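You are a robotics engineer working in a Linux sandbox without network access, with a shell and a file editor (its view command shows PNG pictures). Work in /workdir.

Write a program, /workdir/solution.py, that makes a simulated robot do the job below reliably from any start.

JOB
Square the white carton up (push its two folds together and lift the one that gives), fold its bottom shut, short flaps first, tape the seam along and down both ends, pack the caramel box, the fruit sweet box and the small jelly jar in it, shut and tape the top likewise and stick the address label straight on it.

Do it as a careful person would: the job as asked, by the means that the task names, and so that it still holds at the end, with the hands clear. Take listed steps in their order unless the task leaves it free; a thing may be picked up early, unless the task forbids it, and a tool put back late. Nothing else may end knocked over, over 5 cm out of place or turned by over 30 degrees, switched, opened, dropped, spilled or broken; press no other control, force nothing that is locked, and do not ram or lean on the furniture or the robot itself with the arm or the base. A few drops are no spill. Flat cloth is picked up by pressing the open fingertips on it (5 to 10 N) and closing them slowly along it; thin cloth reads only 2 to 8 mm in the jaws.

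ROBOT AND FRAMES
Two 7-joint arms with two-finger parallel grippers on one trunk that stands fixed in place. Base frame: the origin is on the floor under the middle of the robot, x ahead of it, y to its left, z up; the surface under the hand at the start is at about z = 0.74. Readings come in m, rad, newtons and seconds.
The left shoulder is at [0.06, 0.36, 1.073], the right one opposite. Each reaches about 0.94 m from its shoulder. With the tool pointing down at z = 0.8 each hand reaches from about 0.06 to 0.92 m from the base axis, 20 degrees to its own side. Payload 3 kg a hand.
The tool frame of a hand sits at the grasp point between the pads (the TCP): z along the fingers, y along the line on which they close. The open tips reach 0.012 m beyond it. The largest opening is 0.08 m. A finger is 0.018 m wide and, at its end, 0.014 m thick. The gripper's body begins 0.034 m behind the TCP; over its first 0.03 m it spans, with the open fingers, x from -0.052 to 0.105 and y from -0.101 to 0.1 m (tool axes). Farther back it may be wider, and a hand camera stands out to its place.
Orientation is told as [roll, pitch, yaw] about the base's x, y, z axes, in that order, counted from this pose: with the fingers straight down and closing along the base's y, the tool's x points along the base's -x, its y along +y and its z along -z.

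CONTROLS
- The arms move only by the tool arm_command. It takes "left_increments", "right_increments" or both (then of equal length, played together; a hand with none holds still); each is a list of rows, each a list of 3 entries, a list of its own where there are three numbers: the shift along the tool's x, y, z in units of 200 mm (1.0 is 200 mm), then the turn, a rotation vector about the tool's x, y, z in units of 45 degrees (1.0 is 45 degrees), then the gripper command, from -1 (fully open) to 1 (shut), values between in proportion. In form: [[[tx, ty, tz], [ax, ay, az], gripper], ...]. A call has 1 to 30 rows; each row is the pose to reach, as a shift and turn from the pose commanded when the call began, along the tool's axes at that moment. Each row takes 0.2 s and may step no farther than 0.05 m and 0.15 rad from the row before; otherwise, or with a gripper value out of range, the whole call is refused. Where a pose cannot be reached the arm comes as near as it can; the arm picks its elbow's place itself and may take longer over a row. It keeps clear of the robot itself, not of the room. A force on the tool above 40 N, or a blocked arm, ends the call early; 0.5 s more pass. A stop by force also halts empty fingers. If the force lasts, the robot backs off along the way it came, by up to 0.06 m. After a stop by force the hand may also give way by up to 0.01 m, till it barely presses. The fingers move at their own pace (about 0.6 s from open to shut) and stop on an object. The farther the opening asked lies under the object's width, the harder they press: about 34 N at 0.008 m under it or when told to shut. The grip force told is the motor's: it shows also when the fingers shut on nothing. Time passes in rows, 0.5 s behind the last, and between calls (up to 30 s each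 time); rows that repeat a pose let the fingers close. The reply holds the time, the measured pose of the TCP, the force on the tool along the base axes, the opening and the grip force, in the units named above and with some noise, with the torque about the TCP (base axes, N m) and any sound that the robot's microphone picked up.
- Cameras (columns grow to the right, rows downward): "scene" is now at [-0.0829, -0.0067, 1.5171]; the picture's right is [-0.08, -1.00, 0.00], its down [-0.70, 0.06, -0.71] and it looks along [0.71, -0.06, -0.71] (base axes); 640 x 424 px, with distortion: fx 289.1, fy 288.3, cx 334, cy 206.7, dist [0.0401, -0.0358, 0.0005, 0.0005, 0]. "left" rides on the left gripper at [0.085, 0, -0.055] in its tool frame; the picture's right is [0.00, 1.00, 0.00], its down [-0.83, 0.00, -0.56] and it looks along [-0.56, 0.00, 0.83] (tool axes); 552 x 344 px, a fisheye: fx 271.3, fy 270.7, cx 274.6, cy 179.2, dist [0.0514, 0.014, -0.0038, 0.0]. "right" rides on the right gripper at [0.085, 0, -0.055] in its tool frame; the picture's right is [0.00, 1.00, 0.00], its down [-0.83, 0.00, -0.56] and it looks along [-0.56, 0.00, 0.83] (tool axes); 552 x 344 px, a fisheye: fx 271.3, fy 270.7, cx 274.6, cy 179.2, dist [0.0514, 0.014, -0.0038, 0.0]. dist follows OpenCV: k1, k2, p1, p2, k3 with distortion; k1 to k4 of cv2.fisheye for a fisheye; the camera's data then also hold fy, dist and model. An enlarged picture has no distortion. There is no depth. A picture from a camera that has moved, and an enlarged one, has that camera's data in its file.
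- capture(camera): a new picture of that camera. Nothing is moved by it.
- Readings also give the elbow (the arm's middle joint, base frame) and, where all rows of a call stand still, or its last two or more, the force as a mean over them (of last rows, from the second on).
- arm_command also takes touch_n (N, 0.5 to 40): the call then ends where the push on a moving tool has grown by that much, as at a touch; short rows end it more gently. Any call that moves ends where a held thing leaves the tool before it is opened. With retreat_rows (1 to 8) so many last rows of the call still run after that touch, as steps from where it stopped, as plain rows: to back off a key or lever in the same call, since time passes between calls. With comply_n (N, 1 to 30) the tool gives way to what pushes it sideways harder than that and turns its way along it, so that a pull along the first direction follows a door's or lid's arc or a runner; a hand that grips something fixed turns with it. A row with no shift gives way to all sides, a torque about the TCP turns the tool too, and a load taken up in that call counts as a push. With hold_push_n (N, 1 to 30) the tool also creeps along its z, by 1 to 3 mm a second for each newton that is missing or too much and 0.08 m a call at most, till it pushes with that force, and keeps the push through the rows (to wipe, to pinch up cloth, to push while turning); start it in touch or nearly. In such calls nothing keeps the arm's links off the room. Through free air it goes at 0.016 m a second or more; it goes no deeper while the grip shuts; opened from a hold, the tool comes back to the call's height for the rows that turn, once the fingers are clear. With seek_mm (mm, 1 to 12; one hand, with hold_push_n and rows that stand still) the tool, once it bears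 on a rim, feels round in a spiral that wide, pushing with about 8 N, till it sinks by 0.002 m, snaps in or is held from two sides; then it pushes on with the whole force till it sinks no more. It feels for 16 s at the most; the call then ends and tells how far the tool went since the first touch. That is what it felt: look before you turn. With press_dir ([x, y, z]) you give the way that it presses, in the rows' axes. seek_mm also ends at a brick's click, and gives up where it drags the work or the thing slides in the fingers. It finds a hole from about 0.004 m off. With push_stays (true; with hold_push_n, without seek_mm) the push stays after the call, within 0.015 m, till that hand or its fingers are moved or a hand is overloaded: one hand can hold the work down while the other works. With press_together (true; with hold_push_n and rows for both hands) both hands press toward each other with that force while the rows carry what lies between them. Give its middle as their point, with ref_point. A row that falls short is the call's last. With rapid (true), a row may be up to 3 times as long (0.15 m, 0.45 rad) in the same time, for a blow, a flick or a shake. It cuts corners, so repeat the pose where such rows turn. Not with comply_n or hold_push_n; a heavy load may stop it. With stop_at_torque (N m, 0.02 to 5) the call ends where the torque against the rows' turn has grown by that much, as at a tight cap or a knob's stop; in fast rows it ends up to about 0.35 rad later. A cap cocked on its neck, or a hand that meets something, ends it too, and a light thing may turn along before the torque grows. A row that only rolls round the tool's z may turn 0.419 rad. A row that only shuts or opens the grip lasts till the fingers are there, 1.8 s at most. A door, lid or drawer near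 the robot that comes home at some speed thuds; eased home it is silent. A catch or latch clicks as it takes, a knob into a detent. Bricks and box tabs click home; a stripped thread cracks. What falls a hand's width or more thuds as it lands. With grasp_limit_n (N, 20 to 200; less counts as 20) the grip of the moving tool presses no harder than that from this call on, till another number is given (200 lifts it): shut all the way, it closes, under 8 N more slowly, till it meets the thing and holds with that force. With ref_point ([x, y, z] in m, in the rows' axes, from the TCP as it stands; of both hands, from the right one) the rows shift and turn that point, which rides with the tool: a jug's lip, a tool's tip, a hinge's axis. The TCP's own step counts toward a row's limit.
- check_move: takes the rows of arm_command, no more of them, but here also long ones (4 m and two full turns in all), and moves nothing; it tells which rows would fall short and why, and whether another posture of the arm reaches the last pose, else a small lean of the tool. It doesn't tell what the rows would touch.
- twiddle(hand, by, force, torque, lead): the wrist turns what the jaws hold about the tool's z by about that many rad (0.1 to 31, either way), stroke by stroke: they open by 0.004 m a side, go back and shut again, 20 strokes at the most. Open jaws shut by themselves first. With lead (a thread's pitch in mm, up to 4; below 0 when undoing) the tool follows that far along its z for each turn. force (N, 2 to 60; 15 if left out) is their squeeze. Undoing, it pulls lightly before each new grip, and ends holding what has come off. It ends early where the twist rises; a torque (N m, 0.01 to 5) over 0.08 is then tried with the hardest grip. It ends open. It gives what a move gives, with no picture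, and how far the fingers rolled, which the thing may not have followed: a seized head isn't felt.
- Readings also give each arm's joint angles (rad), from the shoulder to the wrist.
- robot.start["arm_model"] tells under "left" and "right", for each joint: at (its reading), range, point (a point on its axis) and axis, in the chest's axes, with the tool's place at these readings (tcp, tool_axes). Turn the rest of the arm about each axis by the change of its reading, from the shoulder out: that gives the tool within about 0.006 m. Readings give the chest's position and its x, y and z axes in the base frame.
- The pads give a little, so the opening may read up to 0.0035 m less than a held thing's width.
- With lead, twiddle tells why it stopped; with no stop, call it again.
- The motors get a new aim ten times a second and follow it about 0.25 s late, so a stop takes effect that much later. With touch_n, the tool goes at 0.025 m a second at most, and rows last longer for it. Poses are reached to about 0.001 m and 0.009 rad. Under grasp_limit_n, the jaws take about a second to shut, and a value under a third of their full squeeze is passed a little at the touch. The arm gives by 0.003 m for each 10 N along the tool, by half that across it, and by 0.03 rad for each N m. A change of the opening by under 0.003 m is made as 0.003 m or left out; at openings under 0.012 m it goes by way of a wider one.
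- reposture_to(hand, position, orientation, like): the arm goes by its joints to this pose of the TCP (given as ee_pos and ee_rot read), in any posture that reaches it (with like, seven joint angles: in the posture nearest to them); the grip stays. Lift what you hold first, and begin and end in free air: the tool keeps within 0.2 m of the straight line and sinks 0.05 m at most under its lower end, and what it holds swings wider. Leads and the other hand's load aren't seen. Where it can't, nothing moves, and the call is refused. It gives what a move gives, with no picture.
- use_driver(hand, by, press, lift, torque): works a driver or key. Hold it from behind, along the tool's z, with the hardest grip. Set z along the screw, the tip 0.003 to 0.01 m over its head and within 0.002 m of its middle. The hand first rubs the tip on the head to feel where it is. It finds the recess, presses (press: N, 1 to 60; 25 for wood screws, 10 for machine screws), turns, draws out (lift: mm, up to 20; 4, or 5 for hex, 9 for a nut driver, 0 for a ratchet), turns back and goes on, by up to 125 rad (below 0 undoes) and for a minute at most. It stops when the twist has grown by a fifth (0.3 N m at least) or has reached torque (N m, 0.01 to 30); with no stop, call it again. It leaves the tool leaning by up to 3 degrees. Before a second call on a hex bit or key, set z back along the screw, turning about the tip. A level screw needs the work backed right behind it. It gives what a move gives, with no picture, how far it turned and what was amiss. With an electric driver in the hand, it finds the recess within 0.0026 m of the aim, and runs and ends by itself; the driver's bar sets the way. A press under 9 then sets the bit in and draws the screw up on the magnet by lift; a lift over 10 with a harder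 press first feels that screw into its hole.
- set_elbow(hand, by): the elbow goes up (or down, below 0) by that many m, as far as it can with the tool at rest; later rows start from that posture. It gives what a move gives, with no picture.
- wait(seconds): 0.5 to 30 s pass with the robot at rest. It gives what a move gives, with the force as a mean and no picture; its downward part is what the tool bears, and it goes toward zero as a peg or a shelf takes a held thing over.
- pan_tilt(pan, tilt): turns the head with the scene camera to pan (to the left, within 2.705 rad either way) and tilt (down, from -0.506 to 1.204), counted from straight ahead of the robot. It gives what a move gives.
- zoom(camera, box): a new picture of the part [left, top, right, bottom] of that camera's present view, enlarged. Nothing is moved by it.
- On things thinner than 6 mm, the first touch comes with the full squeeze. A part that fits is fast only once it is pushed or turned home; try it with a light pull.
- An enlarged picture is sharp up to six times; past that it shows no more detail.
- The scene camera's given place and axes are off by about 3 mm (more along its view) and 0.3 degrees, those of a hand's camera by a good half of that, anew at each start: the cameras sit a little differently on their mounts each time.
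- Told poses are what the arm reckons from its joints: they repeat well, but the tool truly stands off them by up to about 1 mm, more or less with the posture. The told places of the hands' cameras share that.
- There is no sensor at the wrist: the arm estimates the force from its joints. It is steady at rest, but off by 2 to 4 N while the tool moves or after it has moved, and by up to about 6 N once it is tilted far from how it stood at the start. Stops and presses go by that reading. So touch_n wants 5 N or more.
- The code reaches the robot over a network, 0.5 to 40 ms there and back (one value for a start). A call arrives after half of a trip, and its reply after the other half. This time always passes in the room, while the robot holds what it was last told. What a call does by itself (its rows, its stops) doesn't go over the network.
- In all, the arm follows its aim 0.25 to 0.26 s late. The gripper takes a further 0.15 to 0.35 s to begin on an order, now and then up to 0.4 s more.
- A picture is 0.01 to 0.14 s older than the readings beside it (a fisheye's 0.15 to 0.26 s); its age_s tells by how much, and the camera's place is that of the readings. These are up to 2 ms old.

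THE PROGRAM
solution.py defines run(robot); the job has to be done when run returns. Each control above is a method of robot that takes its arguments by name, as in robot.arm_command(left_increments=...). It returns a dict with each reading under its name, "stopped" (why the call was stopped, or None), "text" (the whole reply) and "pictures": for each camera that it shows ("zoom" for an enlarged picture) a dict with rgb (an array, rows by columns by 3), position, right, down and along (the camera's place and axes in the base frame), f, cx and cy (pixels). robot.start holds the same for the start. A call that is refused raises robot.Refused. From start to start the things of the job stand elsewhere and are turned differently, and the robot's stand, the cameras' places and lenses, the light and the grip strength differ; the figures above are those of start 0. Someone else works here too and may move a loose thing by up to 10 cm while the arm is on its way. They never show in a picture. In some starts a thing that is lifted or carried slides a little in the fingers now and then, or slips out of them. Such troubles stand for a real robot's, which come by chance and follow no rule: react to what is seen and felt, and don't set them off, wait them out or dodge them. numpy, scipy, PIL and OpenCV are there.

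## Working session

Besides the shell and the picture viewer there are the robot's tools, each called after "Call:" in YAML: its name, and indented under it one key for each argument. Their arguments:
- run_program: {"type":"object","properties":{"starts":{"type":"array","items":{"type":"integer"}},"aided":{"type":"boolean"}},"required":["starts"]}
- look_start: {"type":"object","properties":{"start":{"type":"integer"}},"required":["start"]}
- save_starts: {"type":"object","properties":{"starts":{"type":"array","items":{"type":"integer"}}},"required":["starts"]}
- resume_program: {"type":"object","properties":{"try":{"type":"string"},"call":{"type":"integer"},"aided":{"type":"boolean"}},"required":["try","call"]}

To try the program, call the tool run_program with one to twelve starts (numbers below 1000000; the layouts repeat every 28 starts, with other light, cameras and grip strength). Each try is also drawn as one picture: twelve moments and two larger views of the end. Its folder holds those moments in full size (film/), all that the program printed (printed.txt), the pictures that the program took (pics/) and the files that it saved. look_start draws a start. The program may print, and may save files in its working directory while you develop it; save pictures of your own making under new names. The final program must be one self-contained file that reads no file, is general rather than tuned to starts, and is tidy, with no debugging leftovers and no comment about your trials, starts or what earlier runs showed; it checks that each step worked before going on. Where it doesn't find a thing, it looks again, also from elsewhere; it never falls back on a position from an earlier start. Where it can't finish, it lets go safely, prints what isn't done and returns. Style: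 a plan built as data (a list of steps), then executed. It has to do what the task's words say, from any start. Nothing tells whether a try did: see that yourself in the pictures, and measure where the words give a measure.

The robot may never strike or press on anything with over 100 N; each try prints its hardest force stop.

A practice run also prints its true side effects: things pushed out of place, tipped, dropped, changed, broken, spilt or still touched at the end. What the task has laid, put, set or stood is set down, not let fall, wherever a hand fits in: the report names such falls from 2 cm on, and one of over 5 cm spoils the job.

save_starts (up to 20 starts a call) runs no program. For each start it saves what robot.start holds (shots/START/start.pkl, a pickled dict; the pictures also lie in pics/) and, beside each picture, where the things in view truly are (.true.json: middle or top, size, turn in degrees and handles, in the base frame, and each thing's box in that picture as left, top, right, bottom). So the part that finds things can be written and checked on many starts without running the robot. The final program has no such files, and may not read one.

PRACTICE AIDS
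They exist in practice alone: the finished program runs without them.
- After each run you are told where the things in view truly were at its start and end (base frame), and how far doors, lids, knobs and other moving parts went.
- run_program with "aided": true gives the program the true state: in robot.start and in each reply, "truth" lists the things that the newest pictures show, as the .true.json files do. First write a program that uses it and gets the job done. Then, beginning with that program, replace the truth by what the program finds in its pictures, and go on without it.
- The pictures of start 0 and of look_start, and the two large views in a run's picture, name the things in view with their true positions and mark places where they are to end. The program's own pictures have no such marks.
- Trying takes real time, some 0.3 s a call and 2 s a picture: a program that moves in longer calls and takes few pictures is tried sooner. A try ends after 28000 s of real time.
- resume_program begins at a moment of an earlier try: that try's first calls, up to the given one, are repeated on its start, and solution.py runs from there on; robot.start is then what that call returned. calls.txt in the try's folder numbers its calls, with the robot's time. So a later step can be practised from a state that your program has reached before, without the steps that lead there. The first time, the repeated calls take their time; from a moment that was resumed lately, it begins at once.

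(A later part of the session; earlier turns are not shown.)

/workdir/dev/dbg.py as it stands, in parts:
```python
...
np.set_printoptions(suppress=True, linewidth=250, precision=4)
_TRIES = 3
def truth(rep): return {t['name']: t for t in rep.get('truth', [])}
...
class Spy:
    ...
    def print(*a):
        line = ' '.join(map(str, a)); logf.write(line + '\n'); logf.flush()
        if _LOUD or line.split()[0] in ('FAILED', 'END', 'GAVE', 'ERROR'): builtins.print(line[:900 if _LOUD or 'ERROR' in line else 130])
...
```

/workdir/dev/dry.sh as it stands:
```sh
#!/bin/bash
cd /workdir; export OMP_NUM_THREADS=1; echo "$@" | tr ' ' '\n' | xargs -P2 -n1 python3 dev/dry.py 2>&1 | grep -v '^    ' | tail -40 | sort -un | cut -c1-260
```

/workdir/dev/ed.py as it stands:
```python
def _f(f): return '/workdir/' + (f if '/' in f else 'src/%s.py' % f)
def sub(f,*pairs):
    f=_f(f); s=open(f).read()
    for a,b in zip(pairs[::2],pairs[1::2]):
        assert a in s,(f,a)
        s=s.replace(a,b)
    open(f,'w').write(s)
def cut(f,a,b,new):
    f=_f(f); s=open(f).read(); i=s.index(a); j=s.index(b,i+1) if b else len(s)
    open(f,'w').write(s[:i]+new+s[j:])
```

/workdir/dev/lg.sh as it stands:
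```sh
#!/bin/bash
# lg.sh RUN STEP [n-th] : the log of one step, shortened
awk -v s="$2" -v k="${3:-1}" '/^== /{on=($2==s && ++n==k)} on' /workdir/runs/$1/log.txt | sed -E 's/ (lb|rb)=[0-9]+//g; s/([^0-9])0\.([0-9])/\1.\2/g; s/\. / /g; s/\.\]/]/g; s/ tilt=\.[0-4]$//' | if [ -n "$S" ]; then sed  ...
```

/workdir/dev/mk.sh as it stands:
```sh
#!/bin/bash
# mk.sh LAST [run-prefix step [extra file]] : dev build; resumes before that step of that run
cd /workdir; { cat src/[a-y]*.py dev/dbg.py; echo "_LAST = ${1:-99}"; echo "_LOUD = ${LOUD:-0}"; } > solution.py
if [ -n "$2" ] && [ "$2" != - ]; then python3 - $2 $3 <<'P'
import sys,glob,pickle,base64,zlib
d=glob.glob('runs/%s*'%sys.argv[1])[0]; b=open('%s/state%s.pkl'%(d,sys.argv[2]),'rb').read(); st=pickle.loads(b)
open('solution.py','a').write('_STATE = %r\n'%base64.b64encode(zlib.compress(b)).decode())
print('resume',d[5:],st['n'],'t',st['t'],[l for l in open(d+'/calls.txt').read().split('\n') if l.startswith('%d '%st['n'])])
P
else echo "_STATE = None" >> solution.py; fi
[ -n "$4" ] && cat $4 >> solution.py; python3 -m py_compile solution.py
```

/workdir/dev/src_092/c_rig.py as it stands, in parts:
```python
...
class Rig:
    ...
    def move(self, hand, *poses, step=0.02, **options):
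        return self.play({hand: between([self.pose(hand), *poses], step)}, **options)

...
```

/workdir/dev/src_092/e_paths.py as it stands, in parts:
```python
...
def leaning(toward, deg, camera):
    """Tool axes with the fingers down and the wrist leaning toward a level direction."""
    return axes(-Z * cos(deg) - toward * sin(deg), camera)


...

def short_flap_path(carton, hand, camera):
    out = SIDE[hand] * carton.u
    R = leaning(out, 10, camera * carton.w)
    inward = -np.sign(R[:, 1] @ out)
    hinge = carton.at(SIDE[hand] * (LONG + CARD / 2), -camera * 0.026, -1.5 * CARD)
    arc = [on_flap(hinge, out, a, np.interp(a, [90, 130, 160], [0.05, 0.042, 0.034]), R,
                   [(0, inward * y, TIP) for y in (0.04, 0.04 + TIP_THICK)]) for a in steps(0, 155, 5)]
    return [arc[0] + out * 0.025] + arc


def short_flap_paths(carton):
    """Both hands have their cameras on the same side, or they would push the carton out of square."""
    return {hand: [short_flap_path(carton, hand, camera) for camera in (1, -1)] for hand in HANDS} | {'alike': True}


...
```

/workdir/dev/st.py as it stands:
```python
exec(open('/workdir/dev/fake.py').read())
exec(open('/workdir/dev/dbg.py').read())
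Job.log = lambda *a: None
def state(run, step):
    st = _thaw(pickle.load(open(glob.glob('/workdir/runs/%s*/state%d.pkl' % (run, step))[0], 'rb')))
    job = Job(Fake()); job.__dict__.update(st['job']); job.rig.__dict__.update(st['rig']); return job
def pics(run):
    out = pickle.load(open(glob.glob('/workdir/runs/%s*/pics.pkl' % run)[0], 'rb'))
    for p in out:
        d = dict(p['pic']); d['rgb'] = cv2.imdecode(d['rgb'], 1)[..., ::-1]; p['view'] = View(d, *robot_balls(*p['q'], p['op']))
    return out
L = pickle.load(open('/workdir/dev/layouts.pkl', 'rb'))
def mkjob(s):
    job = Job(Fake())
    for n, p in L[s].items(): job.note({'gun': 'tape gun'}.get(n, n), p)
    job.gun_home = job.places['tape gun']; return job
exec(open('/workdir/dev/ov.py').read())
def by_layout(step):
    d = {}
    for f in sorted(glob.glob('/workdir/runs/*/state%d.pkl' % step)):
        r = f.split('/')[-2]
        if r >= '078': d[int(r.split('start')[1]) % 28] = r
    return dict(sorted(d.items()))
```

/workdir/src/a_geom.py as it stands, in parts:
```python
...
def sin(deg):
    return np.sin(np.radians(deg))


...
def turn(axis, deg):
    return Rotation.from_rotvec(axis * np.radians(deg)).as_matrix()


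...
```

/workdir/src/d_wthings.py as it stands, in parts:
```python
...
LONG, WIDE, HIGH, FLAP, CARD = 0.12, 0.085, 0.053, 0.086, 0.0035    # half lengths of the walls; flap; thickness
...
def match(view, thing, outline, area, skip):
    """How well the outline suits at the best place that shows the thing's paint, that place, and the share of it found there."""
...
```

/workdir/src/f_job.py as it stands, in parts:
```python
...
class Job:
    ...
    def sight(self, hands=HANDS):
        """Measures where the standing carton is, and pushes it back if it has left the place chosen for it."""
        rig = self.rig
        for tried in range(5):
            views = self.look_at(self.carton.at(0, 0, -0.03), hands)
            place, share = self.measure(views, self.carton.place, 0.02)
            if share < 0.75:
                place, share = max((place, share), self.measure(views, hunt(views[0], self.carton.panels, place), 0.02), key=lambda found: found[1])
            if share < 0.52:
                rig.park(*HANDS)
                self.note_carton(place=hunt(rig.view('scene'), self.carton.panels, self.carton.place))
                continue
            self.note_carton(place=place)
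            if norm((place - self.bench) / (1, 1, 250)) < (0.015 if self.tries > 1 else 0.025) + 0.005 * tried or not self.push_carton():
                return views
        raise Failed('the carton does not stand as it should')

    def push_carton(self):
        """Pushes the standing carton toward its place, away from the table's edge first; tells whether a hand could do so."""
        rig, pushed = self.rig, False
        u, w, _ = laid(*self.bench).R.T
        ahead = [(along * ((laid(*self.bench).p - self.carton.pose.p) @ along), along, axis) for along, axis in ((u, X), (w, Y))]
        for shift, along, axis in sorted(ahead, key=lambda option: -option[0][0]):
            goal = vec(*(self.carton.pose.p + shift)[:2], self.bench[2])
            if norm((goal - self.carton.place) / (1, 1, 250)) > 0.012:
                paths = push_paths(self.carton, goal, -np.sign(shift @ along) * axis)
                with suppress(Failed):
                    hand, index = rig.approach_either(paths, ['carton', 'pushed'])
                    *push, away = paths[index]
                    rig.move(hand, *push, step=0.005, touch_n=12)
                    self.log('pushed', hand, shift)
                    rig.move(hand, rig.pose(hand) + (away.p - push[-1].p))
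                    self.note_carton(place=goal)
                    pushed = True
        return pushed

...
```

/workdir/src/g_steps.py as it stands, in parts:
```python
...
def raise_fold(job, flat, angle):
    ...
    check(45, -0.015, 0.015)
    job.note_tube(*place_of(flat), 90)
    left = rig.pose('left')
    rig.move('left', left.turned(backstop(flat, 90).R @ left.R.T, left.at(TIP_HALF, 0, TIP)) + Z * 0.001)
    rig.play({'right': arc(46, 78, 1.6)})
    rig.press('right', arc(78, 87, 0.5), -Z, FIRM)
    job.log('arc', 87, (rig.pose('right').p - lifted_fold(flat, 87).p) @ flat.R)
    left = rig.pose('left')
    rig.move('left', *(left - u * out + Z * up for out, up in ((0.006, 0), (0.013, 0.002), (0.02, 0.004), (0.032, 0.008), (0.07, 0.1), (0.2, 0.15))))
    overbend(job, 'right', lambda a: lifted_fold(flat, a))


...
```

```bash
cd /workdir && for f in runs/078*/log.txt runs/08[789]*/log.txt runs/092*/log.txt; do awk -v f=$f '/^== /{step=$2} /!MOVED/{print f, step, $0}' $f; done | sed 's/runs\///; s/\/log.txt//; s/_start/_/' | python3 -c "
import sys,re,collections,numpy as np
C=collections.Counter()
for l in sys.stdin:
    m=re.match(r'(\S+) (\d+) +!MOVED #(\d+) ([a-z ]+) \[(.*?)\] \[(.*?)\]',l)
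    a=np.array(m[5].split(),float); b=np.array(m[6].split(','),float)
    C[m[4],int(m[2])]+=1
    if 'carton' in m[4]: print(m[1],m[2],m[3],(b-a).round(2), end='; ')
print(); print(sorted(C.items()))
"; for f in runs/078*/log.txt runs/08[789]*/log.txt runs/092*/log.txt; do awk -v f=$f '/^== /{step=$2} /pushed/ && step!=25 {print f, step, substr($0,1,50)}' $f; done | sed 's/runs\///; s/\/log.txt//'; grep -h "^FAILED" runs/08[89]*/log.txt runs/092*/log.txt | sed 's/#[0-9]* //; s/\[.*//' | sort | uniq -c | sort -k3n | cut -c1-90
```

```text
078_33 3 54 [-0.02  0.05  0.  ]; 078_33 25 556 [0.05 0.04 0.  ]; 078_33 25 565 [-0.06  0.08  0.  ]; 078_33 25 566 [-0.03  0.04  0.  ]; 078_49 25 518 [0.06 0.04 0.  ]; 078_49 25 525 [-0.05  0.08  0.  ]; 078_49 25 526 [-0.03  0.04  0.  ]; 087_54 3 32 [-0.06  0.06  0.  ]; 087_54 25 535 [0.03 0.02 0.  ]; 087_54 25 542 [-0.05  0.06  0.  ]; 087_57 3 61 [-0.02  0.07  0.  ]; 087_57 25 531 [0.03 0.02 0.  ]; 087_57 25 536 [-0.04  0.06  0.  ]; 087_58 3 64 [-0.01  0.07  0.  ]; 087_58 25 525 [0.07 0.05 0.  ]; 087_58 25 531 [-0.06  0.08  0.  ]; 087_58 25 532 [-0.03  0.03  0.  ]; 087_59 3 58 [-0.01  0.06  0.  ]; 087_59 25 500 [0.04 0.02 0.  ]; 087_59 25 508 [-0.05  0.09  0.  ]; 087_61 3 44 [-0.01  0.04  0.  ]; 087_61 25 526 [0.05 0.03 0.  ]; 087_61 25 534 [-0.06  0.08  0.  ]; 087_61 25 535 [-0.02  0.02  0.  ]; 088_40 3 47 [-0.01  0.06  0.  ]; 088_67 3 49 [0.   0.04 0.  ]; 088_67 25 488 [0.05 0.03 0.  ]; 088_67 25 492 [-0.05  0.07  0.  ]; 088_68 25 535 [0.06 0.04 0.  ]; 088_68 25 541 [-0.05  0.08  0.  ]; 088_68 25 542 [-0.04  0.05  0.  ]; 089_75 23 488 [ 0.13 -0.19  0.  ]; 089_82 3 39 [-0.01  0.07  0.  ]; 089_82 25 531 [0.03 0.02 0.  ]; 089_82 25 537 [-0.04  0.06  0.  ]; 092_86 3 75 [-0.01  0.09  0.  ]; 092_86 25 529 [0.05 0.03 0.  ]; 092_86 25 534 [-0.05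  0.08  0.  ]; 092_86 25 535 [-0.02  0.03  0.  ]; 092_87 3 41 [-0.01  0.06  0.  ]; 092_87 25 509 [0.04 0.03 0.  ]; 092_87 25 514 [-0.05  0.08  0.  ]; 092_89 3 41 [-0.02  0.05  0.  ]; 092_89 25 502 [0.06 0.05 0.  ]; 
[(('caramel box', 2), 9), (('caramel box', 16), 4), (('caramel box', 23), 1), (('caramel box', 25), 2), (('fruit sweet box', 2), 6), (('red tape gun', 3), 22), (('red tape gun', 10), 26), (('red tape gun', 27), 31), (('small jelly jar', 2), 5), (('small jelly jar', 18), 1), (('small jelly jar', 23), 1), (('small jelly jar', 25), 8), (('white carton', 3), 12), (('white carton', 23), 1), (('white carton', 25), 31)]
      4 FAILED 2 the left arm was stopped on its way 
      1 FAILED 3 the right arm was stopped on its way 
      1 FAILED 4 an arm cannot follow its path 
      1 FAILED 8 an arm cannot follow its path 
      1 FAILED 8 the carton has moved 
      1 FAILED 9 the carton has moved 
      3 FAILED 10 the right arm finds no way there 
      3 FAILED 10 the tape gun cannot be gripped 
      1 FAILED 11 the right arm was stopped on its way 
      2 FAILED 14 the carton has moved 
      1 FAILED 16 the left arm was stopped on its way 
      3 FAILED 16 the caramel box does not stay where it is 
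      1 FAILED 17 the left arm was stopped on its way 
      3 FAILED 19 the arms find no way there together 
      3 FAILED 19 the carton has moved 
      3 FAILED 21 the right arm finds no way there 
      3 FAILED 21 there is no room to grip the tape gun 
      1 FAILED 22 the right arm was stopped on its way 
      1 FAILED 24 the right arm finds no way there 
      3 FAILED 26 the right arm finds no way there 
      1 FAILED 27 the tape gun is not to be seen 
      2 FAILED 27 the tape gun does not stay where it is 
```

```bash
cd /workdir && cat > /tmp/e.py <<'E'
exec(open('/workdir/dev/ed.py').read())
sub('e_paths', "def short_flap_path(carton, hand, camera):", "def short_flap_path(carton, hand, camera, swing):",
"    R = leaning(out, 10, camera * carton.w)\n", "    R = turn(carton.u, swing) @ leaning(out, 10, camera * carton.w)\n",
"-camera * 0.026, -1.5 * CARD)", "0.05 * sin(swing) - camera * 0.026, -1.5 * CARD)",
"[short_flap_path(carton, hand, camera) for camera in (1, -1)]", "[short_flap_path(carton, hand, *style) for style in ((1, 0), (-1, 0), (1, 7))]")
sub('f_job', "< (0.015 if self.tries > 1 else 0.025) + 0.005 * tried", "< 0.025 / (1 + self.tries) + 0.005 * tried",
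"/ (1, 1, 250)) > 0.012:", "/ (1, 1, 250)) > 0.006:")
sub('dev/dbg.py', "_TRIES = 3", "_TRIES = 4")
E
python3 /tmp/e.py; export OMP_NUM_THREADS=1; (ONLY=short D=0.025 python3 dev/t_tol.py 4 15 > /tmp/o1 2>&1 & ONLY=short D=0.025 python3 dev/t_tol.py 18 17 > /tmp/o2 2>&1; wait); cat /tmp/o1 /tmp/o2; S=1 W=200 dev/lg.sh 092_start87 5 | head -30;  S=1 W=200 dev/lg.sh 089_start82 5 | grep -B1 -A1 STOP
```

```text
4 [  0.69   0.1  -53.  ] shortb:+x+a 6s
15 [  0.67   0.04 -57.  ]  7s
18 [  0.69   0.09 -53.  ]  6s
17 [  0.69   0.05 -53.  ]  6s
== 5 open the carton #92 t=204 real 380
  find flat carton [  .592   .261 -80.516] .00 .69 ERR -2,0/.5
#104 arc 2 [-.0092 .0015 .0003] F [-3 16 0] [ 2 -18 1]
#105 arc 4 [-.0096 .0005 -.0006] F [-3 18 0] [ 2 -18 0]
#106 arc 7 [-.0096 0 .0001] F [-3 18 1] [ 2 -18 2]
#107 arc 18 [-.0096 .0005 .0018] F [-3 17 0] [ 2 -17 4]
#108 arc 45 [-.0074 -.0005 .0025] F [-2 11 -1] [ 2 -9 9]
#111 arc 87 [-.0003 .0009 .0019] F [-1 6 -1] [ 0 -5 15]
  STOP #112 stopped in row 3 (left hand): the force on the tool passed its limit at 40 N (the readings are from after the stop); the commanded pose is now the measured one
#112 alone F [ 0 -2 -0] [-1 -3 2]
#113 ahead F [-0 -2 -1] [ 1 -3 1]
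#115 bent 125.6757 .0016 F [ 0 -2 -2] [-1 -1 5]
#116 bent 126.8649 .0018 F [ 0 -3 0] [-2 -1 4]
#117 bent 128.0541 .0019 F [ 0 -2 1] [-2 -2 5]
#118 bent 128.0541 .0015 F [ 0 -2 -1] [-2 -1 5]
#121 eased F [ 0 -4 -1] [-2 0 4]
#123 arc 87 [.0003 .0013 .0016] F [-2 11 -2] [ 2 -8 14]
  STOP #124 stopped in row 3 (left hand): the force on the tool passed its limit at 40 N (the readings are from after the stop); the commanded pose is now the measured one
#124 alone F [-0 1 -2] [-1 -3 2]
```

```bash
cd /workdir && cat > /tmp/e.py <<'E'
exec(open('/workdir/dev/ed.py').read())
sub('g_steps', """    rig.move('left', *(left - u * out + Z * up for out, up in ((0.006, 0), (0.013, 0.002), (0.02, 0.004), (0.032, 0.008), (0.07, 0.1), (0.2, 0.15))))
""", """    rig.move('left', left - u * 0.032 + Z * 0.01, step=0.005)
    rig.move('left', left - u * 0.07 + Z * 0.1, left - u * 0.2 + Z * 0.15)
""")
E
python3 /tmp/e.py; dev/dry.sh 1 2 3 4 5 11 12 21 26 0
```

```text
0 C F 12 2.0 12 1.6 #434 139rad 68deg 40s
1 (choose wh 18s) J C F 22 2.0 22 1.6 #538 179rad 96deg 53s
2 (choose wh 27s) J C F 12 2.0 12 1.6 #517 164rad 69deg 62s
3 (choose wh 18s) J C F 22 2.0 22 1.6 #519 174rad 75deg 54s
4 (choose wh 99s) J C 12 2.0 12 2.2 #469 156rad 69deg 132s
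5 (choose wh 44s) C F 22 2.0 22 1.7 #510 162rad 69deg 75s
11 (choose wh 18s) C 22 2.0 22 1.6 #513 177rad 74deg 51s
12 (choose wh 45s) J C 12 1.9 12 1.9 #512 164rad 69deg 79s
21 (choose wh 33s) C 22 2.1 22 1.7 #488 159rad 71deg 65s
26 (choose wh 23s) C 12 2.0 12 1.6 #495 163rad 69deg 55s
```

```bash
cd /workdir && dev/mk.sh 99
```

```text
(no output)
```

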